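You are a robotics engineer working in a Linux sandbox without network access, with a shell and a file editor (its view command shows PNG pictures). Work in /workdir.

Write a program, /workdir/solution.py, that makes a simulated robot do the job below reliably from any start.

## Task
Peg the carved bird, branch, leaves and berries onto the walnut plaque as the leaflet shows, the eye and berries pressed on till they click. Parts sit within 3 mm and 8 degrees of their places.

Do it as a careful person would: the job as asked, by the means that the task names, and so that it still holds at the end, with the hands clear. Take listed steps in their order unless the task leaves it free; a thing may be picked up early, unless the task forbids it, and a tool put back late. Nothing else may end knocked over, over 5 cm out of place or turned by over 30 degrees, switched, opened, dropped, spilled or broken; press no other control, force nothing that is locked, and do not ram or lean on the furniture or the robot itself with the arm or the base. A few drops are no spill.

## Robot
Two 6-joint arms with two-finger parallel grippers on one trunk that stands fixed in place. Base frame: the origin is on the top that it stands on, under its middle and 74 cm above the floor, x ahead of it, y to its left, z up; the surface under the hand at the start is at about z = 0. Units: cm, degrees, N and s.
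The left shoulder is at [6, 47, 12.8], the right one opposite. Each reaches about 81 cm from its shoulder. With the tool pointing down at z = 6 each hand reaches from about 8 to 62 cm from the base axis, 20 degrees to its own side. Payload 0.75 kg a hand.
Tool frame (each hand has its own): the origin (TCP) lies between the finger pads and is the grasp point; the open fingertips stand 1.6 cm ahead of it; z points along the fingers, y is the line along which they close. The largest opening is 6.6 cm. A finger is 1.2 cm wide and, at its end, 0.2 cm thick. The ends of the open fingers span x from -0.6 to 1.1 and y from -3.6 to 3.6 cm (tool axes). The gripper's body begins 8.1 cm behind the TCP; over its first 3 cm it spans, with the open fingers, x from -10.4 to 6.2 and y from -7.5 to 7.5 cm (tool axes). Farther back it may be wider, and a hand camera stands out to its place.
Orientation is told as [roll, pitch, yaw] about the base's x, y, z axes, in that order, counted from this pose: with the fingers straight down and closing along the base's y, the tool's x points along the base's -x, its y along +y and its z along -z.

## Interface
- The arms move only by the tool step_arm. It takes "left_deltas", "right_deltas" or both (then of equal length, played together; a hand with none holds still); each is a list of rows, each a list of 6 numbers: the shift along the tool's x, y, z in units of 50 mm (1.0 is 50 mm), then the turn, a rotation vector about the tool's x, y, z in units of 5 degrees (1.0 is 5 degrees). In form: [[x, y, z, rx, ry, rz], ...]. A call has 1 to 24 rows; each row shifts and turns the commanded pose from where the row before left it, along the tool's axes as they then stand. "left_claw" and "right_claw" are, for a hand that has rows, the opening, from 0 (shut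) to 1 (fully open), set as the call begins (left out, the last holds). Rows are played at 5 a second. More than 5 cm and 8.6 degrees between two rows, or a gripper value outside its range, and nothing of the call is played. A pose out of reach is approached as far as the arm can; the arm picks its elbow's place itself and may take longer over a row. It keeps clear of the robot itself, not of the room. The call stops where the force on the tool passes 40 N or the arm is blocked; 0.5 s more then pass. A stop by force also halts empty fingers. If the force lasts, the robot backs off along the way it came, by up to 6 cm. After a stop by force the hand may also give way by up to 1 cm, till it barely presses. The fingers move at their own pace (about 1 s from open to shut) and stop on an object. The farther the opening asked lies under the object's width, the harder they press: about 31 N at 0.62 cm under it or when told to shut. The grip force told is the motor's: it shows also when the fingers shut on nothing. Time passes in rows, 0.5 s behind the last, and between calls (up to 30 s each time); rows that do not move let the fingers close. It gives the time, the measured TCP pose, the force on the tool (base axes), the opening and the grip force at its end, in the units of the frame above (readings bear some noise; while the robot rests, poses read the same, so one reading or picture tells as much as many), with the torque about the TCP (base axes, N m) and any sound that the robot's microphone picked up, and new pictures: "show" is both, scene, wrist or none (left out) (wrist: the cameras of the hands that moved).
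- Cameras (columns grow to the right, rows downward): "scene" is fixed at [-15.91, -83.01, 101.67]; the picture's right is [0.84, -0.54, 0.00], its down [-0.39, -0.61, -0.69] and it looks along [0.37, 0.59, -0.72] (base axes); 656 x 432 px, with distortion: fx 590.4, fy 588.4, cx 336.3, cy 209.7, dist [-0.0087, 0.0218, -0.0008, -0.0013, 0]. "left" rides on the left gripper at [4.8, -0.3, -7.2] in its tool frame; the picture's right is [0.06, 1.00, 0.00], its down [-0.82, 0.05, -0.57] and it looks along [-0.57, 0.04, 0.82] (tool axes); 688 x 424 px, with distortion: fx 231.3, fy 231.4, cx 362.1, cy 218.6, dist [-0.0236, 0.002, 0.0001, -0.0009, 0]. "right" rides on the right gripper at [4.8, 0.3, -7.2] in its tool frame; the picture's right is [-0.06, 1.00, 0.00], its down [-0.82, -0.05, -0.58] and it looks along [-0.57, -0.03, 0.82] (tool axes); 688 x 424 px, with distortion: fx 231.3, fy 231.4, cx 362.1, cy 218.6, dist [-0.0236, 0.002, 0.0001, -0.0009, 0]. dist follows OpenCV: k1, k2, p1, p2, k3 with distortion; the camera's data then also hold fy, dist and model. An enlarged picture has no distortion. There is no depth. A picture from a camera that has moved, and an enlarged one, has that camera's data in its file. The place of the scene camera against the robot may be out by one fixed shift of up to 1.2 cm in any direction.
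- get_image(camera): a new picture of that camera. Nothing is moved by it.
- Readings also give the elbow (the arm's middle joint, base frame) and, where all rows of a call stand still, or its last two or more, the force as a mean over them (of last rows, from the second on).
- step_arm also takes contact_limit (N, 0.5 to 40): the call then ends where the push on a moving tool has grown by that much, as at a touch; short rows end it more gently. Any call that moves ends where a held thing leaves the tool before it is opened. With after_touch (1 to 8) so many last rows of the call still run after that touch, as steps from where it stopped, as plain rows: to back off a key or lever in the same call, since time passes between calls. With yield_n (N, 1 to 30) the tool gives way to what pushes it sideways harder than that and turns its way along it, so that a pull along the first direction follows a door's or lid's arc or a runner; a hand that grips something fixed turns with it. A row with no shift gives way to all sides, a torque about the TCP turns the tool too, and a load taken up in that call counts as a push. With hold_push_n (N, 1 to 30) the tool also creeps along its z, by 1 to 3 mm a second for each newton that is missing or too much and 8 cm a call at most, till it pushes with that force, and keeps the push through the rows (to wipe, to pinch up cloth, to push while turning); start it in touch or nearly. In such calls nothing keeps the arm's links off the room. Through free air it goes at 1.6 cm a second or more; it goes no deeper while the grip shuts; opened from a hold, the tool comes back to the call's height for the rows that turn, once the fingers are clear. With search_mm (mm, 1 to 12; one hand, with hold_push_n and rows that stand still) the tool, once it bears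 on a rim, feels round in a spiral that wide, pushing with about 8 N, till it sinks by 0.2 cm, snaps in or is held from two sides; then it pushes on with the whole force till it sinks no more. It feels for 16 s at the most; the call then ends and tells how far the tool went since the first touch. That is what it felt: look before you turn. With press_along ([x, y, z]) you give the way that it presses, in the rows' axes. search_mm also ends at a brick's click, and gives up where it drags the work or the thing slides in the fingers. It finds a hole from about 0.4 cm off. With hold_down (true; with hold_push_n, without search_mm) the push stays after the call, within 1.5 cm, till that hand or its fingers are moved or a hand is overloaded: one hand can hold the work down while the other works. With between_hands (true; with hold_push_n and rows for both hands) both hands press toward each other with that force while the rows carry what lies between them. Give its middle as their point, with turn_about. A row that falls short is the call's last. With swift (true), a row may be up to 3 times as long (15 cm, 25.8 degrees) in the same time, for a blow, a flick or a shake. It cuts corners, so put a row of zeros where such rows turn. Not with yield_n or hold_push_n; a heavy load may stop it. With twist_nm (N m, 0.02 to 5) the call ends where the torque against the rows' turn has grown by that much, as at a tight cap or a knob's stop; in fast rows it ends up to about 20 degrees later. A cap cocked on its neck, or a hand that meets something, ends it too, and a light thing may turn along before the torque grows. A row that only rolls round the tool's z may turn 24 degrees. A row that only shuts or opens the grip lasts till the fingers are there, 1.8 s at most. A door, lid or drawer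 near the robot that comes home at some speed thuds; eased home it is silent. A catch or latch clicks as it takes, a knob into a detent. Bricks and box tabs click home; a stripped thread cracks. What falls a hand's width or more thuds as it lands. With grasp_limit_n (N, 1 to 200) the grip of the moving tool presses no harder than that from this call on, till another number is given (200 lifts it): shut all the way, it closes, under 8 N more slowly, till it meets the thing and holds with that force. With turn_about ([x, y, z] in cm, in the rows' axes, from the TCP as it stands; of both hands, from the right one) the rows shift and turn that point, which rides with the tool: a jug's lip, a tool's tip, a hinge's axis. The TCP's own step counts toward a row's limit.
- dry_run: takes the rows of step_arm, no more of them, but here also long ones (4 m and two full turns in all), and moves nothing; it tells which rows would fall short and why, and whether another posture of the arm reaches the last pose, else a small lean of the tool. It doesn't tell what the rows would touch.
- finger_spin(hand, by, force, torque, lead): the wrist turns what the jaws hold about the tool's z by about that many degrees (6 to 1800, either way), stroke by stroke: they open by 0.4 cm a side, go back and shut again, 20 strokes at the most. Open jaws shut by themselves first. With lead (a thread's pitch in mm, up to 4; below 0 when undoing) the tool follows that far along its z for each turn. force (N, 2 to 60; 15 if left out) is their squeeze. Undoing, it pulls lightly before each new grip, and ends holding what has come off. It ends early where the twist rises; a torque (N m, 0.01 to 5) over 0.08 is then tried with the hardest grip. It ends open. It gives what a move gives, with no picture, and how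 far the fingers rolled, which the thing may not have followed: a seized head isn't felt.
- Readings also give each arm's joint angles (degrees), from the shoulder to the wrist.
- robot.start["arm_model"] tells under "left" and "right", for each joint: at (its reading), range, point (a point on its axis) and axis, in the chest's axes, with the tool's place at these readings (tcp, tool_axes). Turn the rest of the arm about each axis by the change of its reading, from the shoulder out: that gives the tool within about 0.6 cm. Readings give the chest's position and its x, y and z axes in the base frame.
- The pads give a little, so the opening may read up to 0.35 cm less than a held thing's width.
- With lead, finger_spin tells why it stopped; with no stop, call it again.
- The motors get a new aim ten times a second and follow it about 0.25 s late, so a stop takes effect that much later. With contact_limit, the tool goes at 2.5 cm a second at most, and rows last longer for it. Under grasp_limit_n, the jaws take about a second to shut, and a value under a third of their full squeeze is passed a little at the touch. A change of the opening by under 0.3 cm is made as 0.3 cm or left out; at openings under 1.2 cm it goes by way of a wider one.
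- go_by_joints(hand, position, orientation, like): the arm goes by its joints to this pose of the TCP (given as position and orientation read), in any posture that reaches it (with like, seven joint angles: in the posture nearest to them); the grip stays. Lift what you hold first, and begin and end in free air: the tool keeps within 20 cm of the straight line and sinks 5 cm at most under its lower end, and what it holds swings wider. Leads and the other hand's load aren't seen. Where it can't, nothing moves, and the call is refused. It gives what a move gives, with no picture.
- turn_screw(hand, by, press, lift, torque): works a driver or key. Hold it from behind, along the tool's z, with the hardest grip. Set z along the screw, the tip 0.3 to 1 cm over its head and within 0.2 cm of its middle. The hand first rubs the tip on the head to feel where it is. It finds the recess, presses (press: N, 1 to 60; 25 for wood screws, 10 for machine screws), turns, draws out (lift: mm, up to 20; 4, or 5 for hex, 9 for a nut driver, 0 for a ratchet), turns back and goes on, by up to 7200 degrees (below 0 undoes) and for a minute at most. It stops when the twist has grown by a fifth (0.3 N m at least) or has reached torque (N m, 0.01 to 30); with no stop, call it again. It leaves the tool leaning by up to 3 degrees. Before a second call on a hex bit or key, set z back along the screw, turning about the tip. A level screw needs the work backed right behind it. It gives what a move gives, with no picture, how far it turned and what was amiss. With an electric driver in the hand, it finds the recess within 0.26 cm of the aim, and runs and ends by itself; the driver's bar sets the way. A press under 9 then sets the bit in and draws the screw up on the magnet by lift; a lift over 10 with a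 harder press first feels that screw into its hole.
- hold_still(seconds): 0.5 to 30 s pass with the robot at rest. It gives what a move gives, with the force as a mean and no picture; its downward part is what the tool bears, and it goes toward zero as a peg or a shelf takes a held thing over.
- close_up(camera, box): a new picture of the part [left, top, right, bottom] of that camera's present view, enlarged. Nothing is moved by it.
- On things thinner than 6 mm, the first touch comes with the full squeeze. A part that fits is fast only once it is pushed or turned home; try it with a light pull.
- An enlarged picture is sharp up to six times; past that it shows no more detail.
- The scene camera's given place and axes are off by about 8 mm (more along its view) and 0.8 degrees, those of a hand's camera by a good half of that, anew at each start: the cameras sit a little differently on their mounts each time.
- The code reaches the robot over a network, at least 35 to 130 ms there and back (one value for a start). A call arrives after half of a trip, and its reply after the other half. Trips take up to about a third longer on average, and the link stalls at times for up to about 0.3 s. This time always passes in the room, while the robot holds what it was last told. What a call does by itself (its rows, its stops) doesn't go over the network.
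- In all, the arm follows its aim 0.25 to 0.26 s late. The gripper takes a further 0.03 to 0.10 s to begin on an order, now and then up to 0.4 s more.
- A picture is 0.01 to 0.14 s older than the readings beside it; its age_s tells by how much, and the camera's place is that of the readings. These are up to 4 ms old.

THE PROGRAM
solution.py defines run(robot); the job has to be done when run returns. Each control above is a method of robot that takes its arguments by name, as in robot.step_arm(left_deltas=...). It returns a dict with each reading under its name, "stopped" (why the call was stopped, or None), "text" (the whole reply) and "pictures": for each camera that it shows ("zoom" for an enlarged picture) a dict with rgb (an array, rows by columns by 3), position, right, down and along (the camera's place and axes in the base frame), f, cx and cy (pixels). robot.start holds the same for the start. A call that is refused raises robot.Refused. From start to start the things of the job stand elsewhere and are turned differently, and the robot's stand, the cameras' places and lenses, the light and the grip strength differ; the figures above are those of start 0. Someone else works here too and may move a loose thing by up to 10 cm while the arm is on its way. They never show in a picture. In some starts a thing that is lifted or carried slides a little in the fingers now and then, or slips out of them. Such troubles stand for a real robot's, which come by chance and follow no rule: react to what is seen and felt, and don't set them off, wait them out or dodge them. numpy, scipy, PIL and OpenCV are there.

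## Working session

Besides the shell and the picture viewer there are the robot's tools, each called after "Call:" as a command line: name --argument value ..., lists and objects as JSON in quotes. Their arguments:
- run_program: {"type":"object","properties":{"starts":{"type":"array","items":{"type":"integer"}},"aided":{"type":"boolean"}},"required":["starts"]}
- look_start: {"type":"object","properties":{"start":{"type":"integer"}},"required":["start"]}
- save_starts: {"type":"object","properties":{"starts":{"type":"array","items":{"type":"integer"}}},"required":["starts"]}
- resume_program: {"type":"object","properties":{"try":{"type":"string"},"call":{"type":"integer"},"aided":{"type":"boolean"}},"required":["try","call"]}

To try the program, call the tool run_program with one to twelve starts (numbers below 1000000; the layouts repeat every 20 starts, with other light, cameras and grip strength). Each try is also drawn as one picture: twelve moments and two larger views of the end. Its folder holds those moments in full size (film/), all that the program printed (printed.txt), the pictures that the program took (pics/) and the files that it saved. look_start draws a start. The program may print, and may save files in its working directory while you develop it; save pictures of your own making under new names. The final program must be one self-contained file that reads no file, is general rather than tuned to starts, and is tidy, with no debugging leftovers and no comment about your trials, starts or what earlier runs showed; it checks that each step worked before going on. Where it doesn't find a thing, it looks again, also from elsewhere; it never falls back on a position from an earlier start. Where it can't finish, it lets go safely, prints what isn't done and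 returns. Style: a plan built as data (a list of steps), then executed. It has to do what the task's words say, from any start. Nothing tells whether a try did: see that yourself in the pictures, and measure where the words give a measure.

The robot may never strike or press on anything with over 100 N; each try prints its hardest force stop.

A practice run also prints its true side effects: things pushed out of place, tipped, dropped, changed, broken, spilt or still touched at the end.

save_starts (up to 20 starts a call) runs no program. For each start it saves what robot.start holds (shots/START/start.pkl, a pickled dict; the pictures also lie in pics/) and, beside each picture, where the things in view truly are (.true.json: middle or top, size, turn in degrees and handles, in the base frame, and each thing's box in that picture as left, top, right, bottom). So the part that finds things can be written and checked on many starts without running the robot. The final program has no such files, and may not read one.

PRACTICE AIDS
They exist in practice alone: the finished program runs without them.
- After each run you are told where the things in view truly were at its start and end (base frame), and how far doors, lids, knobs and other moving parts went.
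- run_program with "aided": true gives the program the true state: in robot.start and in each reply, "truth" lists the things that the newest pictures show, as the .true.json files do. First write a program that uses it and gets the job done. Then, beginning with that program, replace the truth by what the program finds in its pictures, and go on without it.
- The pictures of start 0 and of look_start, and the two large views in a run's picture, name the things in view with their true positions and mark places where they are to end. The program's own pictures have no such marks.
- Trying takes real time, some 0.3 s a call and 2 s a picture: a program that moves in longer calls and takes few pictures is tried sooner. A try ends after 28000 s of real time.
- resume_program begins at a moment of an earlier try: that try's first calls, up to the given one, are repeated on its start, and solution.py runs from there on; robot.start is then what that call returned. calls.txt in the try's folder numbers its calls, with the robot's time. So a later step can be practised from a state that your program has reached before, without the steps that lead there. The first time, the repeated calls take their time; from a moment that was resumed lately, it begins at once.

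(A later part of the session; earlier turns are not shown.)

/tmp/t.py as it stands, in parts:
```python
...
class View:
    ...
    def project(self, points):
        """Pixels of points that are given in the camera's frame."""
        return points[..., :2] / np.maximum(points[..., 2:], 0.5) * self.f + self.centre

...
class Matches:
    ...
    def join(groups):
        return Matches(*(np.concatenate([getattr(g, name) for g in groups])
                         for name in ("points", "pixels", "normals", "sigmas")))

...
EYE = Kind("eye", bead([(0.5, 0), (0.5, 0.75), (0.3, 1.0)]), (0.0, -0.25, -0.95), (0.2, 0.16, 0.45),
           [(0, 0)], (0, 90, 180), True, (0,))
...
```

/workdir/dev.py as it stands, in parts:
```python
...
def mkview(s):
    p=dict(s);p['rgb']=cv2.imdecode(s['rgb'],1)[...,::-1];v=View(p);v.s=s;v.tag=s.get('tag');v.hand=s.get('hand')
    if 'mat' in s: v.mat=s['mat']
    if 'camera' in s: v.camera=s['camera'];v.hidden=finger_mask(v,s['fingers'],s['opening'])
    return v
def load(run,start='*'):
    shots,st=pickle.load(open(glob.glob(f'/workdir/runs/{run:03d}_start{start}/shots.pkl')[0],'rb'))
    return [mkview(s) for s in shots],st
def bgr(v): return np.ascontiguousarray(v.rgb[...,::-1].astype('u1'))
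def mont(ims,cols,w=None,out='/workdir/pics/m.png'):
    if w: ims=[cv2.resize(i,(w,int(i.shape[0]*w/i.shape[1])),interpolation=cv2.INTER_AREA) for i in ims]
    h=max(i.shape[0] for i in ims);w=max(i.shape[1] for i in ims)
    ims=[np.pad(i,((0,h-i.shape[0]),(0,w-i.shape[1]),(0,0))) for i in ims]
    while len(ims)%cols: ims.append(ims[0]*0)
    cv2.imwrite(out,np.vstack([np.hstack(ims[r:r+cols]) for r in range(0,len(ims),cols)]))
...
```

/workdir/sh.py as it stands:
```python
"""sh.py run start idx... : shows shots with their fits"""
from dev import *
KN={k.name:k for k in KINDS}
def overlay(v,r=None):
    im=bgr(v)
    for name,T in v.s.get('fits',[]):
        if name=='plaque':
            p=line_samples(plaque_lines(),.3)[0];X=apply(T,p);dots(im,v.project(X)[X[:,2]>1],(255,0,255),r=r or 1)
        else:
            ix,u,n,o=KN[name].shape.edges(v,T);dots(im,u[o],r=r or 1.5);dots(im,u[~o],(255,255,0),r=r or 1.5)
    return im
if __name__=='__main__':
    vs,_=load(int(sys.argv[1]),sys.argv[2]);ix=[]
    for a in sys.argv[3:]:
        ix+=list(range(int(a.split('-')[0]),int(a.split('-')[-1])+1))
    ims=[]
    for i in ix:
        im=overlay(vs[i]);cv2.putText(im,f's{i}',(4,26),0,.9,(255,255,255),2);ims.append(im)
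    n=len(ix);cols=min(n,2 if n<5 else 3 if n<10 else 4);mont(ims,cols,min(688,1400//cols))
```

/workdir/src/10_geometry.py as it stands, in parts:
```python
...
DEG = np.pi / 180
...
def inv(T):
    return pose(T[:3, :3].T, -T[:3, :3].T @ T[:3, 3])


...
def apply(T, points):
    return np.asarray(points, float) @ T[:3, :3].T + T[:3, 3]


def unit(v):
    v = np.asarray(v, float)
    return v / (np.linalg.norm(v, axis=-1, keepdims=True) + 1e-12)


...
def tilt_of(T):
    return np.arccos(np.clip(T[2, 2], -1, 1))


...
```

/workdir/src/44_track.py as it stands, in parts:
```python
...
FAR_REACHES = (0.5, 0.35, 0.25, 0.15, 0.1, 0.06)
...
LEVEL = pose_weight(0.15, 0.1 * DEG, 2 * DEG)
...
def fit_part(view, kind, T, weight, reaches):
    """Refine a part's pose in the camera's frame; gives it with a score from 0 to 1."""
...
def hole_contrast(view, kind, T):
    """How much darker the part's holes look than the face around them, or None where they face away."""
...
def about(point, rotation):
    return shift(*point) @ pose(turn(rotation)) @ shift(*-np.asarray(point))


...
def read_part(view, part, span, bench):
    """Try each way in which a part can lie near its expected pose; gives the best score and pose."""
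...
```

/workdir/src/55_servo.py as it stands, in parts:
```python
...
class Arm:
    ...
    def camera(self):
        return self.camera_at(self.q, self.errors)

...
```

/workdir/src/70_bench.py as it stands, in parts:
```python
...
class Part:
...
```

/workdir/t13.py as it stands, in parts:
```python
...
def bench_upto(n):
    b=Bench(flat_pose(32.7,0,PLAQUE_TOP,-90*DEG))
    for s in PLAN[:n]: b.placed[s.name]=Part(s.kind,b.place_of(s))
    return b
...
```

Call:
run_program --starts '[117,111,114,116]'

```text
start 117: the program ran to its end; ended at 1677 s after 1450 calls; force stops 0; side effects: none; picture: runs/053_start117/film.png
truly, at the start (base frame, cm): carved branch middle [49.9, 0.3, 2.0], turned 92.0 degrees; carved bird body middle [25.3, 22.5, 2.4], turned 86.0 degrees; carved tail middle [29.1, 35.2, 2.0], turned 175.0 degrees; carved wing middle [44.7, 26.2, 1.9], turned -75.0 degrees; carved leaf middle [31.5, -17.3, 2.0], turned -72.0 degrees; carved leaf middle [19.3, -33.0, 1.6], turned 9.0 degrees; carved leaf middle [15.6, -16.7, 0.8], turned 65.0 degrees; carved leaf middle [17.3, -23.1, 0.8], turned -72.0 degrees; carved leaf middle [37.7, -20.5, 2.0], turned -85.0 degrees; eye bead middle [49.8, -9.6, 1.7], turned 66.0 degrees; wooden berry middle [42.1, -16.4, 2.0], turned 146.0 degrees; wooden berry middle [41.7, -27.8, 2.0], turned 19.0 degrees; walnut plaque middle [32.7, 0.0, 2.6], turned -90.0 degrees; bird plaque project board middle [36.2, 0.0, 1.0], turned -90.0 degrees; duster middle [28.5, -44.2, 1.9], its own corners [[37.2, -44.5, 0.1], [25.9, -50.6, 0.1], [28.7, -39.4, 0.1], [34.9, -42.8, 3.7]], 17% lying open; leaflet middle [63.7, 1.4, 13.3], turned -89.0 degrees
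truly, at the end (base frame, cm): carved branch middle [28.8, 5.6, 3.8], turned -90.0 degrees; carved bird body middle [35.4, 0.9, 4.2], turned -90.0 degrees; carved tail middle [28.2, -2.3, 3.8], turned -90.0 degrees; carved wing middle [34.0, -0.4, 5.3], turned -90.0 degrees; carved leaf middle [37.7, 8.4, 3.8], turned 40.0 degrees; carved leaf middle [38.1, -6.2, 3.8], turned -40.0 degrees; carved leaf middle [33.6, -9.4, 3.8], turned -80.0 degrees; carved leaf middle [27.6, -9.2, 3.8], turned -125.0 degrees; carved leaf middle [32.6, 8.1, 3.8], turned 70.0 degrees; eye bead middle [38.9, 1.7, 5.1], turned 138.0 degrees; wooden berry middle [25.9, 5.1, 3.8], turned -40.0 degrees; wooden berry middle [33.8, -4.7, 3.8], turned 139.0 degrees; wooden berry middle [30.4, -5.4, 3.8], turned 10.0 degrees; duster middle [28.5, -44.2, 1.9], its own corners [[37.2, -44.5, 0.1], [25.9, -50.6, 0.1], [28.7, -39.4, 0.1], [34.9, -42.8, 3.7]], 17% lying open; walnut plaque middle [32.6, 0.0, 2.6], turned -90.0 degrees; bird plaque project board middle [36.2, 0.0, 1.0], turned -90.0 degrees
Setback with the wing: dropped on purpose.
The wing cannot be gripped where it lies, so it is drawn out.
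Setback with the eye: dropped on purpose.
Setback with the leaf 3: dropped on purpose.
Setback with the leaf 5: the arm was stopped (stopped in row 13 (right hand): the held thing left the tool; the commanded pose is now the measured one).
Setback with the leaf 5: the arm was stopped (stopped in row 23 (right hand): the held thing left the tool; the commanded pose is now the measured one).
Setback with the leaf 5: dropped on purpose.
The leaf 5 cannot be gripped where it lies, so it is drawn out.
Setback with the leaf 5: the part has slid too far in the fingers.
Setback with the berry 1: dropped on purpose.
The berry 1 cannot be gripped where it lies, so it is drawn out.
Setback with the berry 3: dropped on purpose.
All parts are on the plaque.

start 111: the program ran to its end; ended at 1442 s after 1324 calls; force stops 0; side effects: none; picture: runs/053_start111/film.png
truly, at the start (base frame, cm): carved branch middle [47.6, 18.6, 2.0], turned 78.0 degrees; carved bird body middle [15.6, 8.2, 1.2], turned 99.0 degrees; carved tail middle [23.7, 29.3, 2.0], turned -46.0 degrees; carved wing middle [47.6, 29.9, 1.9], turned -54.0 degrees; carved leaf middle [18.3, -7.8, 0.8], turned -84.0 degrees; carved leaf middle [30.2, -30.1, 2.0], turned -12.0 degrees; carved leaf middle [18.5, -19.8, 0.8], turned -67.0 degrees; carved leaf middle [32.5, -19.2, 2.0], turned -85.0 degrees; eye bead middle [50.6, 1.3, 1.7], turned -67.0 degrees; wooden berry middle [49.6, -18.9, 2.0], turned 177.0 degrees; wooden berry middle [43.5, -35.8, 2.0], turned 79.0 degrees; wooden berry middle [39.8, -24.6, 2.0], turned -37.0 degrees; walnut plaque middle [32.7, 0.0, 2.6], turned -90.0 degrees; bird plaque project board middle [36.2, 0.0, 1.0], turned -90.0 degrees; duster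 middle [28.5, -44.2, 1.9], its own corners [[37.2, -44.5, 0.1], [25.9, -50.6, 0.1], [28.7, -39.4, 0.1], [34.9, -42.9, 3.6]], 17% lying open; leaflet middle [63.6, 1.6, 13.3], turned -90.0 degrees
truly, at the end (base frame, cm): carved branch middle [28.8, 5.4, 3.8], turned -89.0 degrees; carved bird body middle [35.6, 0.9, 4.2], turned -88.0 degrees; carved tail middle [28.4, -2.5, 3.8], turned -89.0 degrees; carved wing middle [34.2, -0.4, 5.3], turned -90.0 degrees; carved leaf middle [33.9, -9.5, 3.8], turned -79.0 degrees; carved leaf middle [37.6, 8.4, 3.8], turned 41.0 degrees; carved leaf middle [32.6, 8.0, 3.8], turned 71.0 degrees; carved leaf middle [27.9, -9.4, 3.8], turned -125.0 degrees; carved leaf middle [38.3, -6.2, 3.8], turned -40.0 degrees; eye bead middle [39.0, 1.8, 5.1], turned -51.0 degrees; wooden berry middle [34.0, -4.7, 3.8], turned 145.0 degrees; wooden berry middle [30.6, -5.5, 3.8], turned 49.0 degrees; wooden berry middle [25.9, 4.8, 3.8], turned -30.0 degrees; duster middle [28.5, -44.2, 1.9], its own corners [[37.2, -44.5, 0.1], [25.9, -50.6, 0.1], [28.7, -39.4, 0.1], [34.9, -42.9, 3.6]], 17% lying open; walnut plaque middle [32.8, -0.1, 2.6], turned -89.0 degrees; bird plaque project board middle [36.3, 0.0, 1.0], turned -90.0 degrees
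Setback with the wing: dropped on purpose.
Setback with the eye: dropped on purpose.
The eye cannot be gripped where it lies, so it is drawn out.
Setback with the leaf 3: dropped on purpose.
The leaf 3 cannot be gripped where it lies, so it is drawn out.
Setback with the leaf 5: dropped on purpose.
Setback with the berry 1: dropped on purpose.
The berry 1 cannot be gripped where it lies, so it is drawn out.
Setback with the berry 3: dropped on purpose.
The berry 3 cannot be gripped where it lies, so it is drawn out.
The berry 3 cannot be gripped where it lies, so it is drawn out.
The berry 3 cannot be gripped where it lies, so it is drawn out.
All parts are on the plaque.

start 114: the program ran to its end; ended at 1467 s after 1315 calls; force stops 0; side effects: none; picture: runs/053_start114/film.png
truly, at the start (base frame, cm): carved branch middle [48.0, 4.9, 2.0], turned 101.0 degrees; carved bird body middle [16.1, 6.6, 1.2], turned -166.0 degrees; carved tail middle [25.2, 32.7, 2.0], turned -82.0 degrees; carved wing middle [43.3, 28.3, 1.9], turned -54.0 degrees; carved leaf middle [29.5, -20.6, 2.0], turned -114.0 degrees; carved leaf middle [19.1, -32.2, 1.4], turned -62.0 degrees; carved leaf middle [17.3, -20.3, 0.8], turned 4.0 degrees; carved leaf middle [17.0, -13.0, 0.8], turned 83.0 degrees; carved leaf middle [48.6, -12.8, 2.0], turned -102.0 degrees; eye bead middle [46.8, 20.3, 1.7], turned -7.0 degrees; wooden berry middle [37.2, -18.0, 2.0], turned -102.0 degrees; wooden berry middle [37.6, -25.4, 2.0], turned -21.0 degrees; wooden berry middle [53.2, -29.5, 0.8], turned 119.0 degrees; walnut plaque middle [32.7, 0.0, 2.6], turned -90.0 degrees; bird plaque project board middle [36.2, 0.0, 1.0], turned -90.0 degrees; leaflet middle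 [63.5, 0.0, 13.3], turned -90.0 degrees
truly, at the end (base frame, cm): carved branch middle [28.8, 5.6, 3.8], turned -90.0 degrees; carved bird body middle [35.5, 1.0, 4.2], turned -89.0 degrees; carved tail middle [28.2, -2.2, 3.8], turned -91.0 degrees; carved wing middle [34.0, -0.3, 5.3], turned -89.0 degrees; carved leaf middle [32.7, 8.1, 3.8], turned 70.0 degrees; carved leaf middle [27.6, -9.1, 3.8], turned -125.0 degrees; carved leaf middle [33.7, -9.3, 3.8], turned -80.0 degrees; carved leaf middle [38.1, -6.2, 3.8], turned -40.0 degrees; carved leaf middle [37.7, 8.5, 3.8], turned 40.0 degrees; eye bead middle [38.9, 1.8, 5.1], turned -100.0 degrees; wooden berry middle [25.9, 5.1, 3.8], turned -159.0 degrees; wooden berry middle [33.8, -4.6, 3.8], turned 97.0 degrees; wooden berry middle [30.4, -5.3, 3.8], turned 139.0 degrees; duster middle [28.5, -44.2, 1.9], its own corners [[37.2, -44.5, 0.1], [25.9, -50.6, 0.1], [28.7, -39.4, 0.1], [34.9, -42.8, 3.6]], 17% lying open; yellow plug middle [11.5, -65.3, 0.7], turned -90.0 degrees; walnut plaque middle [32.7, 0.1, 2.6], turned -90.0 degrees
Setback with the wing: dropped on purpose.
Setback with the eye: dropped on purpose.
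The eye cannot be gripped where it lies, so it is drawn out.
Setback with the leaf 3: dropped on purpose.
Setback with the leaf 3: a pose is out of reach.
Setback with the leaf 5: dropped on purpose.
Setback with the berry 1: dropped on purpose.
The berry 1 cannot be gripped where it lies, so it is drawn out.
Setback with the berry 1: the part has slid too far in the fingers.
Setback with the berry 2: the part was not seen clearly from the hand.
Setback with the berry 3: dropped on purpose.
All parts are on the plaque.

start 116: the program ran to its end; ended at 1079 s after 1131 calls; force stops 0; side effects: none; picture: runs/053_start116/film.png
truly, at the start (base frame, cm): carved branch middle [47.4, 1.0, 2.0], turned -98.0 degrees; carved bird body middle [15.9, 14.0, 1.8], turned -127.0 degrees; carved tail middle [24.9, 29.8, 2.0], turned -179.0 degrees; carved wing middle [43.4, 34.1, 1.9], turned 47.0 degrees; carved leaf middle [25.9, -28.2, 2.0], turned -174.0 degrees; carved leaf middle [17.2, -32.6, 0.8], turned -91.0 degrees; carved leaf middle [17.4, -8.8, 1.1], turned 130.0 degrees; carved leaf middle [18.4, -21.4, 1.2], turned 90.0 degrees; carved leaf middle [38.2, -17.4, 2.0], turned 87.0 degrees; eye bead middle [45.7, 17.3, 1.7], turned -13.0 degrees; wooden berry middle [46.8, -20.1, 2.0], turned -49.0 degrees; wooden berry middle [41.8, -29.8, 2.0], turned 69.0 degrees; wooden berry middle [42.2, -34.6, 2.0], turned -80.0 degrees; walnut plaque middle [32.7, 0.0, 2.6], turned -90.0 degrees; bird plaque project board middle [36.2, 0.0, 1.0], turned -90.0 degrees; leaflet middle [63.9, -1.4, 13.3], turned -89.0 degrees
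truly, at the end (base frame, cm): carved branch middle [28.9, 5.6, 3.8], turned -90.0 degrees; carved bird body middle [35.5, 0.9, 4.2], turned -91.0 degrees; carved tail middle [28.2, -2.3, 3.8], turned -91.0 degrees; carved wing middle [34.1, -0.3, 5.3], turned -92.0 degrees; carved leaf middle [25.9, -28.2, 2.0], turned -174.0 degrees; carved leaf middle [17.2, -32.6, 0.8], turned -91.0 degrees; carved leaf middle [17.4, -8.8, 1.1], turned 130.0 degrees; carved leaf middle [18.4, -21.4, 1.2], turned 90.0 degrees; carved leaf middle [38.2, -17.4, 2.0], turned 87.0 degrees; eye bead middle [44.2, -2.4, 1.7], turned 179.0 degrees; wooden berry middle [46.8, -20.1, 2.0], turned -49.0 degrees; wooden berry middle [41.8, -29.8, 2.0], turned 69.0 degrees; wooden berry middle [42.2, -34.6, 2.0], turned -80.0 degrees; duster middle [28.5, -44.2, 1.9], its own corners [[37.2, -44.5, 0.1], [25.9, -50.6, 0.1], [28.7, -39.4, 0.1], [34.9, -42.9, 3.6]], 17% lying open; walnut plaque middle [32.7, 0.0, 2.6], turned -90.0 degrees; bird plaque project board middle [36.2, 0.0, 1.0], turned -90.0 degrees
Setback with the wing: the part was not seen clearly from the hand.
Setback with the wing: dropped on purpose.
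Setback with the eye: dropped on purpose.
Setback with the eye: the part would not go onto its peg.
Setback with the eye: the part would not go onto its peg.
Setback with the eye: the part has slid too far in the fingers.
Setback with the eye: the part would not go onto its peg.
Setback with the eye: the part has slid too far in the fingers.
Stopped: there is no room to lay the part down.
Not done: eye, leaf 1, leaf 2, leaf 3, leaf 4, leaf 5, berry 1, berry 2, berry 3.
```

```bash
cd /workdir; grep -n "" runs/053_start116/log.txt | awk '/DONE wing/ {p=1} p' | grep -v " bear \| plaque \| steer " | cut -d: -f2- | sed 's/  */ /g' | cut -c1-150 | head -120
```

```text
[316 s69 361s] DONE wing
[318 s70 364s] inspect 0.98 eye at [45.7 17.6 1.6] yaw -1 tilt 0
[318 s70 364s] MOVE eye 0.21 left final [ 1.1 0. 20.3]mm [ 0. 170. 0.]deg 2.2
[320 s71 367s] track eye 0.82 [ 0.3 -0.1 0.4]mm [ 0. -0. 0.1]deg
[334 s71 380s] gripped 0.9 of 1.0 [-0.6 0.8 1.6]mm [-0. 0.1 0. ]deg
[336 s72 382s] track eye 0.87 [-0.2 0.2 -0.1]mm [ 0.3 -0. -1.6]deg
[337 s72 386s] DROP eye at [37.7 3.6 6.5] yaw -90 tilt 0
[338 s72 386s] SETBACK dropped on purpose
[342 s73 392s] inspect 0.26 eye at [37.9 5.3 3.5] yaw -150 tilt 91
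[344 s74 394s] inspect 1.0 eye at [37.8 5.3 3.9] yaw 3 tilt 0
[344 s74 394s] MOVE eye 0.21 left final [ 1.1 0. 20.3]mm [ 0. 170. 0.]deg 2.2
[346 s75 397s] track eye 0.52 [-0.2 -0.6 -1.5]mm [ 0. -0. 0.2]deg
[359 s75 409s] gripped 0.86 of 1.0 [-0.8 -0.2 1.6]mm [0.4 0. 0.4]deg
[361 s76 411s] track eye 0.99 [ 0.5 0.2 -0.9]mm [-0. -0.9 0.1]deg
[363 s77 414s] track eye 0.99 [-0. -0. -0.]mm [-0.1 0. 0.6]deg
[366 s79 415s] track eye 0.99 [ 0. -0. 0.]mm [-0. 0. 0.2]deg
[385 s80 430s] entered eye (0, 0, 0) 0.68 [-0.8 1. -6.8] [ 7.3 -10.3 18.8]
[388 s81 432s] track eye 0.98 [ 0.3 -0. 0.1]mm [-0.2 0. 1.1]deg
[400 s82 441s] entered eye (0, 0, 0) 0.67 [-1.2 1.1 -6.7] [ 8.1 -12.5 20.2]
[403 s83 444s] track eye 0.98 [ 0.1 -0. 0.1]mm [-0.1 -0. 0.4]deg
[421 s84 457s] entered eye (0.11, 0, 2) 0.69 [-1.2 -1.3 -6.9] [ 6.8 -8.8 20.2]
[424 s85 460s] track eye 0.98 [ 0. -0. 0.1]mm [-0.1 -0. 0.7]deg
[431 s86 465s] entered eye (-0.11, 0, -2) 0.66 [-0.7 2.1 -6.6] [ 9.1 -12.5 21.8]
[434 s87 468s] track eye 0.98 [-0. -0. 0.1]mm [-0. -0. 0.3]deg
[462 s88 490s] entered eye (0, 0.1, -2) 0.64 [-1.4 0.9 -6.4] [ 7.9 -11.4 21.5]
[465 s89 492s] track eye 0.96 [-0. 0. 0.]mm [-0. -0. 0.3]deg
[480 s90 503s] entered eye (0, -0.1, 2) 0.66 [ 1.4 -0. -6.6] [ 9.2 -12.7 20.4]
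[483 s91 505s] track eye 0.99 [-0. 0. 0.]mm [-0. -0. 0.]deg
[494 s92 514s] entered eye (0.22, 0, 0) 0.63 [-1.4 -2. -6.3] [-2.5 0.9 16.3]
[497 s93 516s] track eye 0.99 [0.1 0. 0. ]mm [-0. -0. 0.2]deg
[515 s94 530s] entered eye (-0.22, 0, 0) 0.71 [-0.1 3.2 -7.1] [ 10.4 -13.9 19.8]
[516 s94 531s] SETBACK the part would not go onto its peg
[519 s95 534s] track eye 0.99 [-0. 0. -0.]mm [ 0. -0. -0.1]deg
[525 s95 539s] set down 0.12 [-3.6 1.6 10.4]
[531 s96 547s] inspect 0.95 eye at [47.4 8.6 2. ] yaw -95 tilt 0
[531 s96 547s] MOVE eye 0.21 left final [ 1.1 0. 20.3]mm [ 0. 170. 0.]deg 2.2
[533 s97 552s] track eye 0.93 [-0.3 0.3 -1.5]mm [-0. -0. -0.2]deg
[549 s97 565s] gripped 0.88 of 1.0 [-0. 0.3 0.2]mm [ 0.5 -0.7 0.5]deg
[551 s98 567s] track eye 0.95 [0.1 0.2 0. ]mm [ 0.2 -0. -0.9]deg
[553 s99 570s] track eye 0.93 [ 0. 0. -0.]mm [-0. -0. 0.1]deg
[556 s101 573s] track eye 0.93 [ 0. -0. -0.]mm [-0. -0. 0.2]deg
[570 s102 583s] entered eye (0, 0, 0) 0.6 [-0.3 0.2 -6. ] [ 5.9 -9.6 17.8]
[573 s103 586s] track eye 0.93 [0.6 0. 0.2]mm [ 0.1 -0. -0.5]deg
[594 s104 602s] entered eye (0, 0, 0) 0.67 [ 0.4 1.2 -6.7] [ 4.7 -7.5 18.9]
[597 s105 604s] track eye 0.93 [-0. 0. 0.1]mm [-0. 0. 0.1]deg
[609 s106 613s] entered eye (0.11, 0, 2) 0.62 [-0.3 -1.1 -6.2] [ 7.9 -9.1 18.1]
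[612 s107 615s] track eye 0.94 [ 0.1 -0. 0.1]mm [ 0.1 -0. -0.3]deg
[629 s108 628s] entered eye (-0.11, 0, -2) 0.67 [-0.9 1.1 -6.7] [ 5.5 -8.5 18.1]
[632 s109 631s] track eye 0.94 [-0. -0. 0.]mm [ 0.1 -0. -0.3]deg
[660 s110 652s] entered eye (0, 0.1, -2) 0.66 [-2.1 1.5 -6.6] [ 4. -7.6 18.6]
[663 s111 654s] track eye 0.94 [-0. 0. 0.]mm [ 0.1 -0. -0.4]deg
[678 s112 665s] entered eye (0, -0.1, 2) 0.62 [ 1.3 -0.2 -6.2] [ 1.1 -3.4 17. ]
[681 s113 668s] track eye 0.94 [0.1 0. 0.1]mm [ 0.1 -0. -0.3]deg
[697 s114 679s] entered eye (0.22, 0, 0) 0.6 [-0.5 -2.8 -6. ] [ 3.5 -5.6 19.7]
[700 s115 682s] track eye 0.95 [0.2 0. 0. ]mm [-0.1 -0. 0.6]deg
[709 s116 688s] entered eye (-0.22, 0, 0) 0.63 [-0.9 3.8 -6.3] [ 6.8 -10.8 19.4]
[710 s116 689s] SETBACK the part would not go onto its peg
[713 s117 693s] track eye 0.96 [ 0. -0. 0.]mm [ 0. -0. -0.1]deg
[718 s117 697s] set down 0.1 [-10.9 11.6 6.9]
[724 s118 704s] inspect 0.13 eye at [47.6 8.7 1.6] yaw -1 tilt 0
[726 s119 707s] around eye at [47.4 8.9 2. ] yaw 0 tilt 0 0.75
[728 s120 709s] inspect 0.99 eye at [47.4 8.8 1.9] yaw 0 tilt 0
[728 s120 709s] MOVE eye 0.21 left final [ 5.8 0. 19.1]mm [ -0. -170. -0.]deg 2.2
[731 s121 718s] track eye 0.77 [ 0.1 0.5 -0.2]mm [-0. -0. 0.5]deg
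[747 s121 732s] gripped 0.9 of 1.0 [-0.4 1.7 3.6]mm [0.5 0.1 0.4]deg
[749 s122 734s] track eye 0.92 [0.1 0.2 0.1]mm [0. 0. 0.2]deg
[752 s123 742s] track eye 0.59 [-0. 0. -0.]mm [-0.1 -0. -0.8]deg
[752 s123 742s] slid? 0.6 [ 0. 0. -0.2]mm [ -0.5 0.3 -14.8]deg
[755 s125 745s] track eye 0.55 [ 0. -0. -0.]mm [-0. 0. -0.3]deg
[755 s125 745s] slid? 0.57 [ 0. -0. -0.1]mm [-0.4 0.3 -8.2]deg
[775 s126 761s] entered eye (0, 0, 0) 0.65 [-0.1 0.4 -6.5] [ 3.1 -4.2 14.5]
[778 s127 763s] track eye 0.61 [0.1 0. 0. ]mm [-0.1 0. -0.6]deg
[778 s127 763s] slid? 0.62 [-0. -0. 0.4]mm [-0.6 -0.1 -8.7]deg
[786 s128 770s] entered eye (0, 0, 0) 0.5 [-1.5 1.9 -5. ] [ 4.5 -4.6 15.7]
[789 s129 773s] track eye 0.59 [ 0.3 0.1 -0.1]mm [-0.1 -0. -0.3]deg
[789 s129 773s] slid? 0.61 [ 0.1 -0. 1.4]mm [-0.1 -3.9 -0. ]deg
[813 s130 791s] entered eye (0.11, 0, 2) 0.53 [-1.4 1.4 -5.3] [ 5.5 -6.8 16.6]
[816 s131 794s] track eye 0.59 [ 0.1 0.1 -0. ]mm [-0.1 -0. -0.8]deg
[816 s131 794s] slid? 0.63 [-0.3 -0.1 2. ]mm [ 0. -5.2 -0.4]deg
[836 s132 810s] entered eye (-0.11, 0, -2) 0.38 [ 1.4 0.5 -3.8] [ 6. -7.2 16. ]
[839 s133 812s] track eye 0.57 [-0.7 -0.2 3.3]mm [0. 0.2 0.2]deg
[839 s133 812s] slid? 0.57 [-0.7 -0.2 3.2]mm [-0. 0.2 0.2]deg
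[840 s134 812s] SETBACK the part has slid too far in the fingers
[843 s135 817s] track eye 0.96 [-0. -0.1 0.1]mm [0. 0. 0.3]deg
[846 s135 820s] set down 0.46 [-14.4 14.4 7.8]
[852 s136 826s] inspect 0.12 eye at [47.4 8.9 1.7] yaw 89 tilt 91
[854 s137 829s] around eye at [47.3 8.7 2. ] yaw 0 tilt 0 0.73
[856 s138 831s] inspect 0.16 eye at [47.4 8.9 1.6] yaw 90 tilt 91
[858 s139 833s] around eye at [47.4 8.8 2. ] yaw 0 tilt 0 0.76
[860 s140 835s] inspect 0.19 eye at [47.5 8.9 1.7] yaw 0 tilt 0
[862 s141 838s] around eye at [47.3 8.7 2. ] yaw 0 tilt 0 0.77
[864 s142 839s] inspect 0.95 eye at [47.4 8.7 2. ] yaw -1 tilt 0
[864 s142 839s] MOVE eye 1.71 left final [ 1.1 0. 20.3]mm [ 0. 170. 0.]deg 2.2
[867 s143 846s] track eye 0.94 [ 0.2 0.5 -0.8]mm [ 0. -0. -0.]deg
[885 s143 861s] gripped 0.86 of 1.0 [-0.3 0.4 -0.4]mm [ 0.9 -0.3 0.5]deg
[887 s144 863s] track eye 0.97 [-0.2 0.2 -0. ]mm [ 0.1 -0. -0.4]deg
[889 s145 867s] track eye 0.94 [ 0. 0. -0.1]mm [-0.1 0. 0.7]deg
[892 s147 868s] track eye 0.95 [ 0. -0. -0.]mm [-0.1 0. 0.5]deg
[913 s148 884s] entered eye (0, 0, 0) 0.59 [ 0.5 0. -5.9] [ 3.7 -7.2 16. ]
[916 s149 886s] track eye 0.97 [ 0.3 -0. 1.2]mm [-0. -0.8 -0.1]deg
[933 s150 899s] entered eye (0, 0, 0) 0.68 [-0.3 0.2 -6.8] [-6.8 4.4 14.5]
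[936 s151 901s] track eye 0.98 [0.1 0. 0. ]mm [-0. 0. 0.2]deg
[948 s152 910s] entered eye (0.11, 0, 2) 0.68 [ 0.3 -1.2 -6.8] [-2.4 1.2 16.9]
[951 s153 913s] track eye 0.98 [ 0.1 -0. 0. ]mm [-0.1 0. 0.5]deg
[968 s154 926s] entered eye (-0.11, 0, -2) 0.65 [-0.6 1.5 -6.5] [ 2.2 -3.6 18. ]
[971 s155 928s] track eye 0.98 [ 0. -0. 0.]mm [-0. 0. 0.2]deg
[986 s156 940s] entered eye (0, 0.1, -2) 0.67 [-2.2 0.5 -6.7] [ 9.2 -12.2 19.7]
[989 s157 942s] track eye 0.97 [-0. -0. 0.]mm [-0.1 0. 0.3]deg
[995 s158 947s] entered eye (0, -0.1, 2) 0.64 [ 0.2 2.4 -6.4] [-2.5 0.8 14.9]
[998 s159 949s] track eye 0.98 [-0. 0. 0.]mm [-0. 0. 0.2]deg
[1021 s160 967s] entered eye (0.22, 0, 0) 0.64 [-1.9 -0.3 -6.4] [-0.7 1.4 18.3]
[1024 s161 969s] track eye 0.97 [0.1 0. 0. ]mm [-0.1 0. 0.5]deg
[1032 s162 975s] entered eye (-0.22, 0, 0) 0.46 [-1. 4. -4.6] [-0.9 -0.1 13.8]
[1033 s162 976s] SETBACK the part would not go onto its peg
[1036 s163 980s] track eye 0.87 [ 0.2 -0.1 2.6]mm [-0.2 -5.5 -0.7]deg
[1044 s163 986s] set down 0.19 [ 13.9 -10.5 10.6]
[1050 s164 994s] inspect 0.94 eye at [47.4 8.8 2. ] yaw -89 tilt 0
[1050 s164 994s] MOVE eye 1.71 left final [ 5.8 0. 19.1]mm [ -0. -170. -0.]deg 2.2
[1053 s165 1002s] track eye 0.77 [ 0.5 0.8 -1.2]mm [-0. -0. -0.4]deg
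[1069 s165 1015s] gripped 0.9 of 1.0 [1.4 1. 1.8]mm [0.6 0.6 0.6]deg
```

```bash
cd /workdir && python - <<'E'
from dev import *
from sh import overlay
shots,_=pickle.load(open('runs/053_start116/shots.pkl','rb'))
ims=[]
for i in (70,71,72,74,75,76,96,97,98,118,120,136):
    v=mkview(shots[i]);T=v.s['fits'][0][1];c=v.project(apply(T,EYE.shape.middle));r=int(1.1*v.f/np.linalg.norm(T[:3,3]))
    a=np.clip(255*(bgr(v)/255.)**0.55,0,255).astype('u1');b=overlay(v,0.7)
    def crop(im):
        im=cv2.copyMakeBorder(im,r,r,r,r,0);x,y=int(c[0]),int(c[1]);return cv2.resize(im[y:y+2*r,x:x+2*r],(220,220),interpolation=cv2.INTER_CUBIC)
    im=np.hstack([crop(a),crop(b)]);cv2.putText(im,f's{i}',(4,22),0,.7,(255,255,255),2);ims.append(im)
mont(ims,3)
E
```

```text
(no output)
```

View /workdir/pics/m.png

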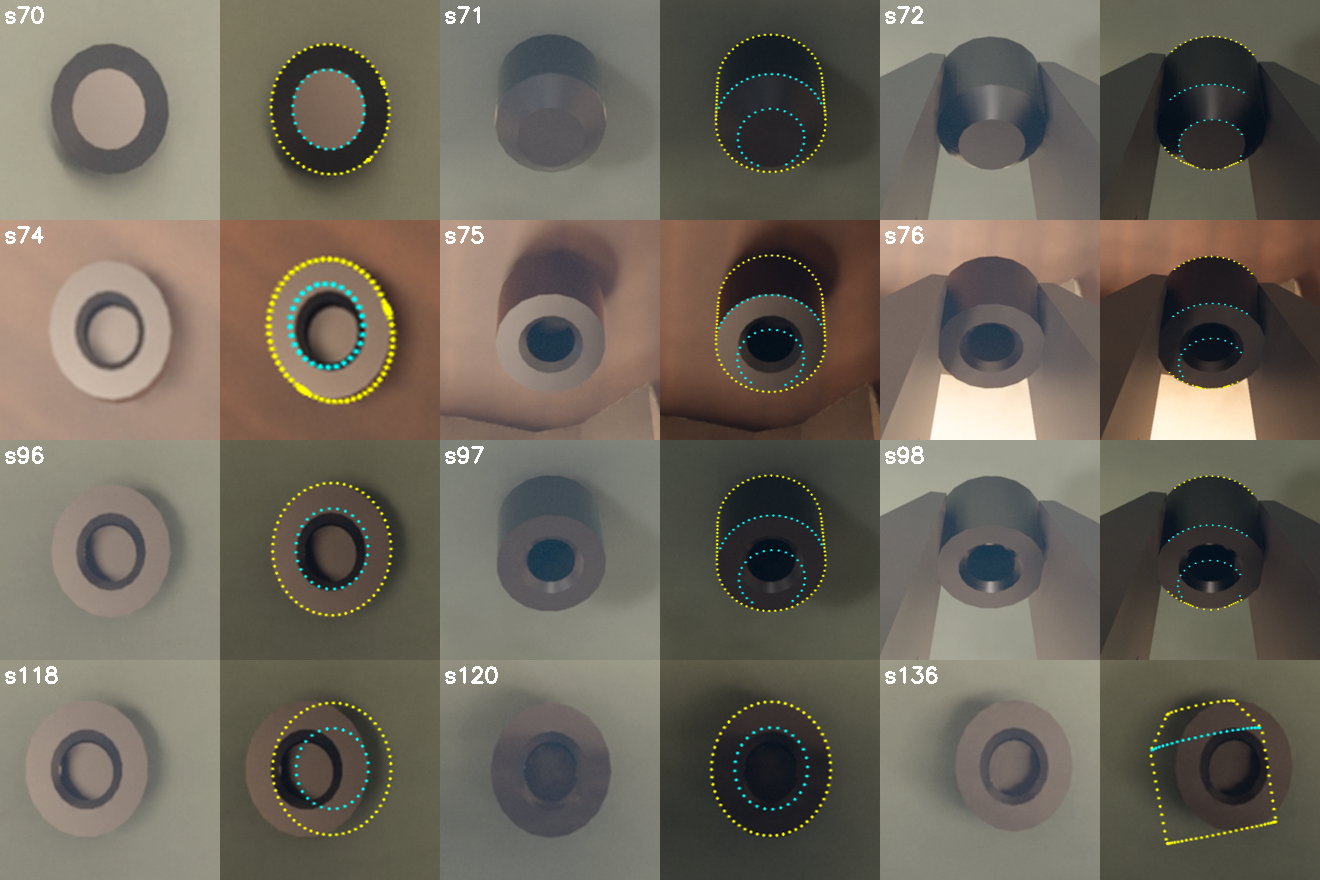

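```bash
cd /workdir && cat > t17.py <<'E'
from t13 import *
for f in sorted(glob.glob('runs/0[345]*/shots.pkl')):
    shots,st=pickle.load(open(f,'rb'));out=[]
    for i,s in enumerate(shots):
        if s['tag']=='over' and s['fits'] and s['fits'][0][0]=='eye':
            v=mkview(s);k=EYE;old=v.camera@s['fits'][0][1]
            b=bench_upto(4)
            sc,T=read_part(v,Part(k,old),1.5,b)
            mid=apply(old,k.shape.middle)
            flip=about(mid,np.pi*old[:3,0])@old
            F,s2=fit_part(v,k,inv(v.camera)@flip,LEVEL,FAR_REACHES)
            h=hole_contrast(v,k,F)
            slant=np.degrees(np.arccos(unit(v.camera[:3,3]-mid)[2]))
            out.append(f'{tilt_of(old)/DEG:.0f}->{tilt_of(T)/DEG:.0f} {sc:.2f} sl{slant:.0f} flip {s2:.2f} h {h if h is None else round(float(h),2)};')
    if out: print(f.split('/')[1],' '.join(out)[:330])
E
python t17.py
```

```text
033_start14 0->0 0.76 sl33 flip 0.77 h 0.06; 0->0 0.56 sl32 flip 0.63 h 0.05;
033_start16 0->0 0.85 sl31 flip 0.82 h -0.56; 0->0 0.92 sl28 flip 0.90 h 0.05;
033_start17 9->0 0.96 sl12 flip 0.95 h 0.1; 4->0 0.79 sl12 flip 0.71 h 0.11;
033_start3 0->17 0.78 sl15 flip 0.75 h 0.16;
034_start1 0->0 0.83 sl31 flip 0.83 h 0.02;
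034_start13 0->0 0.76 sl29 flip 0.78 h 0.07;
034_start19 0->0 0.86 sl30 flip 0.84 h 0.02;
034_start4 0->0 0.88 sl27 flip 0.86 h 0.07;
034_start6 0->0 0.89 sl30 flip 0.91 h 0.06;
034_start8 0->0 0.87 sl27 flip 0.88 h 0.07;
035_start20 0->0 0.92 sl30 flip 0.93 h 0.04;
035_start22 0->0 0.82 sl30 flip 0.83 h 0.04;
035_start25 0->0 0.81 sl31 flip 0.83 h 0.01;
035_start27 0->15 0.81 sl14 flip 0.77 h 0.15;
035_start30 8->0 0.96 sl10 flip 0.99 h -0.64;
035_start31 0->0 0.72 sl35 flip 0.76 h -0.0;
035_start35 0->0 0.83 sl26 flip 0.84 h 0.09;
035_start38 0->0 0.72 sl28 flip 0.73 h 0.12; 0->0 0.83 sl27 flip 0.82 h 0.1;
036_start42 0->0 0.94 sl14 flip 0.86 h -0.29;
036_start47 0->17 0.82 sl15 flip 0.55 h 0.08;
036_start50 0->0 0.84 sl29 flip 0.82 h 0.04;
036_start51 0->0 0.82 sl37 flip 0.83 h -0.03;
036_start55 0->0 0.84 sl29 flip 0.84 h 0.01;
036_start58 0->0 0.80 sl44 flip 0.69 h -0.05; 0->0 0.81 sl30 flip 0.81 h 0.05;
050_start111 0->0 0.60 sl34 flip 0.67 h -0.04;
050_start114 0->0 0.79 sl29 flip 0.80 h 0.06;
050_start116 0->0 0.86 sl29 flip 0.85 h 0.1;
050_start119 0->0 0.81 sl30 flip 0.82 h 0.06;
053_start111 0->0 0.67 sl34 flip 0.74 h -0.04; 90->90 0.90 sl15 flip 0.51 h None; 89->89 0.71 sl46 flip 0.73 h 0.02; 0->0 0.88 sl27 flip 0.87 h 0.05;
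053_start114 0->0 0.77 sl29 flip 0.77 h -0.01; 0->0 0.81 sl28 flip 0.81 h -0.55;
053_start116 0->0 0.82 sl29 flip 0.81 h 0.1; 0->180 0.67 sl30 flip 0.53 h 1.22; 0->180 1.16 sl30 flip 0.92 h 0.54; 0->180 0.99 sl15 flip 0.77 h 0.57; 0->180 1.15 sl29 flip 0.94 h 0.5; 0->180 1.00 sl16 flip 0.81 h 0.59;
053_start117 0->16 0.83 sl15 flip 0.65 h 0.11; 0->16 0.78 sl15 flip 0.70 h 0.16;
```

```bash
cd /workdir && tail -9 runs/053_start116/log.txt | cut -c1-140; for s in 117 111 114; do echo == $s; grep -h "DROP\|DRAG\|SETBACK\|inspect 0.[0-7]\|around\|survey\|upright?\|RECOVER\|tight\|DONE" runs/053_start$s/log.txt | sed 's/  */ /g;s/ s[0-9]* [0-9]*s\]/]/' | cut -c1-100 | awk '/DONE body/{p=1} p' | tr '\n' ';' | cut -c1-3600; echo; done
```

```text
[1101 s172 1048s] entered eye (0, 0, 0) 0.32 [-0.2  1.8 -3.2] [-2.9  5.9 12.6]
[1104 s173 1051s] track eye 0.7 [-0.4 -0.   3.5]mm [0.1 0.9 0.7]deg
[1105 s174 1051s] plaque 0.83 [ 0.1 -0.4  0.6]mm [-0.1 -0.2 -0.4]deg
[1123 s174 1065s]   bear 4 [39.18  1.86  5.23] [-3.8  7.4 12.6] 0
[1124 s174 1066s]   bear 8 [39.15  1.85  4.97] [-3.3  6.2 12.9] 0
[1124 s174 1066s] entered eye (0.11, 0, 2) 0.33 [-0.5 -0.2 -3.3] [-3.3  6.2 12.9]
[1127 s175 1069s] track eye 0.78 [-0.5  0.1  3.6]mm [-0.1 -0.1 -0.4]deg
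[1128 s176 1069s] plaque 0.83 [-0.2 -0.3  0.1]mm [-0.1 -0.2 -0.5]deg
[1128 s176 1069s] SETBACK the part has slid too far in the fingers
== 117
[223] DONE body;[246] DROP wing at [37.1 0.9 7.5] yaw -149 tilt 0;[247] SETBACK dropped on purpose;[251] FORCED DRAG;[253] DRAG [37.14 0.96 6.5 ] [2.8 0. 0. ] left;[407] DONE wing;[430] DROP eye at [40.1 -1. 5. ] yaw -150 tilt 0;[431] SETBACK dropped on purpose;[498] upright? 1.63;[522] DONE eye;[565] DONE leaf 1;[609] DONE leaf 2;[627] DROP leaf at [34.7 -9.3 6.2] yaw -40 tilt 0;[628] SETBACK dropped on purpose;[753] DONE leaf 3;[802] DONE leaf 4;[853] SETBACK the arm was stopped (stopped in row 13 (right hand): the held thing left the tool; the;[905] SETBACK the arm was stopped (stopped in row 23 (right hand): the held thing left the tool; the;[990] DROP leaf at [25.6 -7.6 5.2] yaw -125 tilt 0;[991] SETBACK dropped on purpose;[995] FORCED DRAG;[996] DRAG [26.19 -7.91 4.65] [-2.8 0. 0. ] right;[1090] SETBACK the part has slid too far in the fingers;[1177] DONE leaf 5;[1197] DROP berry at [27.2 7.5 6.8] yaw 30 tilt 0;[1198] SETBACK dropped on purpose;[1203] FORCED DRAG;[1204] DRAG [25.45 7.66 4.5 ] [-2.42 1.4 0. ] left;[1310] DONE berry 1;[1349] DONE berry 2;[1370] DROP berry at [29.1 -3.7 6.8] yaw 45 tilt 0;[1371] SETBACK dropped on purpose;[1424] DONE berry 3;

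== 111
[204] DONE body;[220] DROP wing at [30.6 -0.5 7.5] yaw -149 tilt 0;[221] SETBACK dropped on purpose;[298] DONE wing;[300] inspect 0.75 eye at [50.2 1.9 1.6] yaw 1 tilt 0;[302] inspect 0.77 eye at [50.4 2. 1.4] yaw -2 tilt 0;[321] DROP eye at [39. 4.6 6.5] yaw -0 tilt 0;[322] SETBACK dropped on purpose;[327] inspect 0.23 eye at [39.1 4.1 3.5] yaw 116 tilt 93;[329] around eye at [40.5 6.8 3.8] yaw 0 tilt 0 0.6;[331] FORCED DRAG;[332] DRAG [40.46 6.8 3.82] [2.7 0.72 0. ] left;[456] DONE eye;[501] DONE leaf 1;[555] DONE leaf 2;[578] DROP leaf at [36. -8. 5.2] yaw -40 tilt 0;[579] SETBACK dropped on purpose;[596] FORCED DRAG;[597] DRAG [ 31.92 -21.17 2.85] [-1.98 -1.98 0. ] right;[673] DONE leaf 3;[777] DONE leaf 4;[823] DROP leaf at [26.1 -5.2 6.8] yaw -125 tilt 0;[824] SETBACK dropped on purpose;[933] DONE leaf 5;[960] DROP berry at [25. 6.9 5.3] yaw 15 tilt 0;[961] SETBACK dropped on purpose;[975] FORCED DRAG;[976] DRAG [ 26.91 -21.16 2.91] [-1.4 -2.42 0. ] right;[1043] DONE berry 1;[1094] DONE berry 2;[1112] DROP berry at [32.3 -8.4 6.8] yaw 45 tilt 0;[1113] SETBACK dropped on purpose;[1117] FORCED DRAG;[1118] DRAG [31.21 -7.47 4.44] [-1.4 -2.42 0. ] right;[1144] DRAG [31.48 -8.24 4.62] [-1.4 -2.42 0. ] right;[1175] DRAG [31.6 -8.81 4.61] [-1.4 -2.42 0. ] right;[1202] inspect 0.65 berry at [31.7 -9.2 3.9] yaw -86 tilt 90;[1298] DONE berry 3;

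== 114
[210] DONE body;[230] DROP wing at [31.8 2.6 6.7] yaw -150 tilt 0;[231] SETBACK dropped on purpose;[236] inspect 0.75 wing at [31.4 2.9 4.3] yaw -133 tilt 89;[238] inspect 0.74 wing at [31.5 2.9 4.3] yaw -133 tilt 88;[335] DONE wing;[355] DROP eye at [34.8 -0.7 8. ] yaw -90 tilt 0;[356] SETBACK dropped on purpose;[360] FORCED DRAG;[362] DRAG [34.93 -0.37 6.87] [2.8 0. 0. ] right;[387] inspect 0.74 eye at [35.2 -0.1 6.2] yaw -21 tilt 180;[423] upright? 2.35;[449] DONE eye;[538] DONE leaf 1;[595] DONE leaf 2;[595] tight route 1.34;[678] DROP leaf at [37.6 -6.7 6.2] yaw -41 tilt 0;[679] SETBACK dropped on purpose;[701] SETBACK a pose is out of reach;[780] DONE leaf 3;[824] DONE leaf 4;[846] DROP leaf at [28. -6.9 6.2] yaw -126 tilt 0;[847] SETBACK dropped on purpose;[915] DONE leaf 5;[934] DROP berry at [26. 4.6 6.2] yaw -150 tilt 0;[935] SETBACK dropped on purpose;[942] FORCED DRAG;[943] DRAG [26.33 4.55 4.68] [-0.72 -2.7 0. ] left;[1018] upright? 53.46;[1021] SETBACK the part has slid too far in the fingers;[1111] DONE berry 1;[1116] SETBACK the part was not seen clearly from the hand;[1121] around berry at [ 44.5 -27.8 2. ] yaw 0 tilt 0 0.79;[1156] DONE berry 2;[1174] DROP berry at [32.2 -2.9 8.3] yaw 0 tilt 0;[1175] SETBACK dropped on purpose;[1179] inspect 0.26 berry at [32. -1.7 6.2] yaw 59 tilt 99;[1181] inspect 0.28 berry at [34.6 -0.3 5.4] yaw -140 tilt 97;[1183] around berry at [27.2 -4.4 3.8] yaw 0 tilt 0 0.63;[1183] around berry at [35.1 0. 5.3] yaw 0 tilt 0 0.33;[1214] inspect 0.79 berry at [ 26.3 -22.4 2. ] yaw 0 tilt 90;[1216] inspect 0.58 berry at [ 26.2 -22.4 2. ] yaw 1 tilt 90;[1289] DONE berry 3;
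```

```bash
cd /workdir && sed 's/  */ /g' runs/053_start111/log.txt | awk '/^\[111[89]|^\[11[2-9][0-9]|^\[120[0-5]/' | cut -c1-110 | head -48; sed 's/  */ /g' runs/053_start114/log.txt | awk '/^\[(68[0-9]|69[0-9]|70[0-9]|71[0-9]) /' | cut -c1-150;  sed 's/  */ /g' runs/053_start114/log.txt | awk '/^\[(36[0-9]|37[0-9]|38[0-9]) /' | cut -c1-110
```

```text
[1118 s185 1229s] DRAG [31.21 -7.47 4.44] [-1.4 -2.42 0. ] right
[1133 s185 1242s] bear 4 [31.29 -7.24 4.58] [-6.2 -8.7 8.5] 0
[1134 s185 1242s] drag [-0.17 -0.31 -0. ] [ 5.6 12.8 15.4]
[1135 s185 1243s] drag [-0.29 -0.49 0. ] [ 8.7 17.2 14.2]
[1136 s185 1244s] drag [-0.53 -0.39 -0.05] [ 9.9 13.8 16. ]
[1137 s185 1245s] drag [-0.8 -0.19 -0.03] [11.1 13.2 16. ]
[1138 s185 1245s] drag [-0.99 0.24 0.16] [ 9.7 9.9 15.1]
[1143 s186 1252s] inspect 0.83 berry at [31.5 -8.2 3.8] yaw -78 tilt 89
[1144 s186 1256s] DRAG [31.48 -8.24 4.62] [-1.4 -2.42 0. ] right
[1163 s186 1271s] bear 4 [31.69 -7.93 4.57] [-10.1 -12. 7.4] 0
[1164 s186 1272s] drag [-0.17 -0.33 0.01] [ 7.4 13.6 15.5]
[1165 s186 1273s] drag [-0.35 -0.33 -0.04] [10. 16.7 14.5]
[1166 s186 1274s] drag [-0.56 -0.33 -0.04] [ 9.8 15.2 15.2]
[1167 s186 1274s] drag [-0.78 -0.15 -0.05] [ 9.9 11.9 15.5]
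[1168 s186 1275s] drag [-0.79 -0.11 0.05] [10.4 10.5 15. ]
[1169 s186 1276s] drag [-0.31 0.27 0.81] [4.1 5.9 5.4]
[1174 s187 1282s] inspect 0.85 berry at [31.6 -8.8 3.8] yaw -84 tilt 87
[1175 s187 1286s] DRAG [31.6 -8.81 4.61] [-1.4 -2.42 0. ] right
[1191 s187 1299s] bear 4 [31.62 -8.45 4.58] [ -8.9 -10.6 9.9] 0
[1192 s187 1300s] drag [-0.16 -0.31 -0. ] [ 4.3 11.2 15.4]
[1193 s187 1300s] drag [-0.34 -0.44 -0.02] [ 8.2 15.2 14.1]
[1194 s187 1301s] drag [-0.54 -0.23 -0.06] [ 8. 13. 17.6]
[1195 s187 1302s] drag [-0.74 0.03 0.02] [ 9.6 11.5 16.6]
[1196 s187 1303s] drag [-0.52 0.3 0.38] [3.4 5. 6.1]
[1197 s187 1304s] drag [-0.25 0.34 0.99] [4.9 7.3 3.4]
[1202 s188 1309s] inspect 0.65 berry at [31.7 -9.2 3.9] yaw -86 tilt 90
[1204 s189 1311s] inspect 0.89 berry at [31.6 -9.2 3.6] yaw -85 tilt 86
[1204 s189 1311s] MOVE berry 3 10.89 right berry at [ 31.9 -22. 2. ] yaw 0 tilt 90 [ 3.7 14.4 16.1]mm [ 89.3 -
[683 s121 798s] inspect 0.87 leaf at [37.9 -5.7 4.4] yaw -44 tilt 35
[683 s121 798s] MOVE leaf 3 5.98 left final [ 4.7 0. 23.5]mm [ 0. 160. 0.]deg 3.34
[686 s122 808s] track leaf 0.85 [-1.4 1.1 -0.4]mm [-0.6 0.5 -0.3]deg
[699 s122 819s] gripped 2.02 of 2.14 [-1.1 0.9 0.6]mm [ 0.3 0.5 -0.2]deg
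[701 s123 821s] track leaf 0.55 [ 1.2 -0.1 -0.3]mm [-0.5 -5.7 1.4]deg
[701 s123 821s] slid? 0.78 [ 0.3 -0.5 0.4]mm [-4. -4.7 0.9]deg
[701 s123 821s] SETBACK a pose is out of reach
[704 s124 826s] track leaf 0.74 [-0. 0. 0.]mm [ 0. -0. -0.]deg
[708 s124 830s] set down -0.08 [-11.3 17.5 5.3]
[715 s125 842s] inspect 1.0 leaf at [46.6 -9.7 2.1] yaw 2 tilt 0
[715 s125 842s] MOVE leaf 3 0.02 right final [-3.6 0. 19. ]mm [180. -0. 0.]deg 3.38
[718 s126 852s] track leaf 0.94 [-0.6 -0.8 -0.5]mm [-0. 0. -0.1]deg
[360 s75 434s] inspect 0.95 eye at [34.9 -0.4 6.4] yaw -93 tilt 0
[360 s75 434s] FORCED DRAG
[362 s75 443s] DRAG [34.93 -0.37 6.87] [2.8 0. 0. ] right
[377 s75 455s] bear 4 [34.94 -0.18 6.96] [ -6.5 -12.5 7.6] 0
[378 s75 456s] drag [ 0.31 -0.03 -0. ] [-14.6 -21. 6.3]
[379 s75 457s] drag [ 0.51 -0.12 -0.02] [-16. -20.9 6.1]
[380 s75 458s] drag [ 0.7 -0.22 -0.01] [-16.7 -21.4 6.7]
[381 s75 458s] drag [ 0.55 -0.19 -0.05] [-13.4 -17.6 6.4]
[382 s75 459s] drag [0.3 0.15 1.33] [-17.1 -24.6 -5. ]
[387 s76 464s] inspect 0.74 eye at [35.2 -0.1 6.2] yaw -21 tilt 180
[389 s77 466s] inspect 0.97 eye at [35.3 -0.2 6. ] yaw 20 tilt 0
[389 s77 466s] MOVE eye 0.21 left final [ 1.1 0. 20.3]mm [ 0. 170. 0.]deg 2.2
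```

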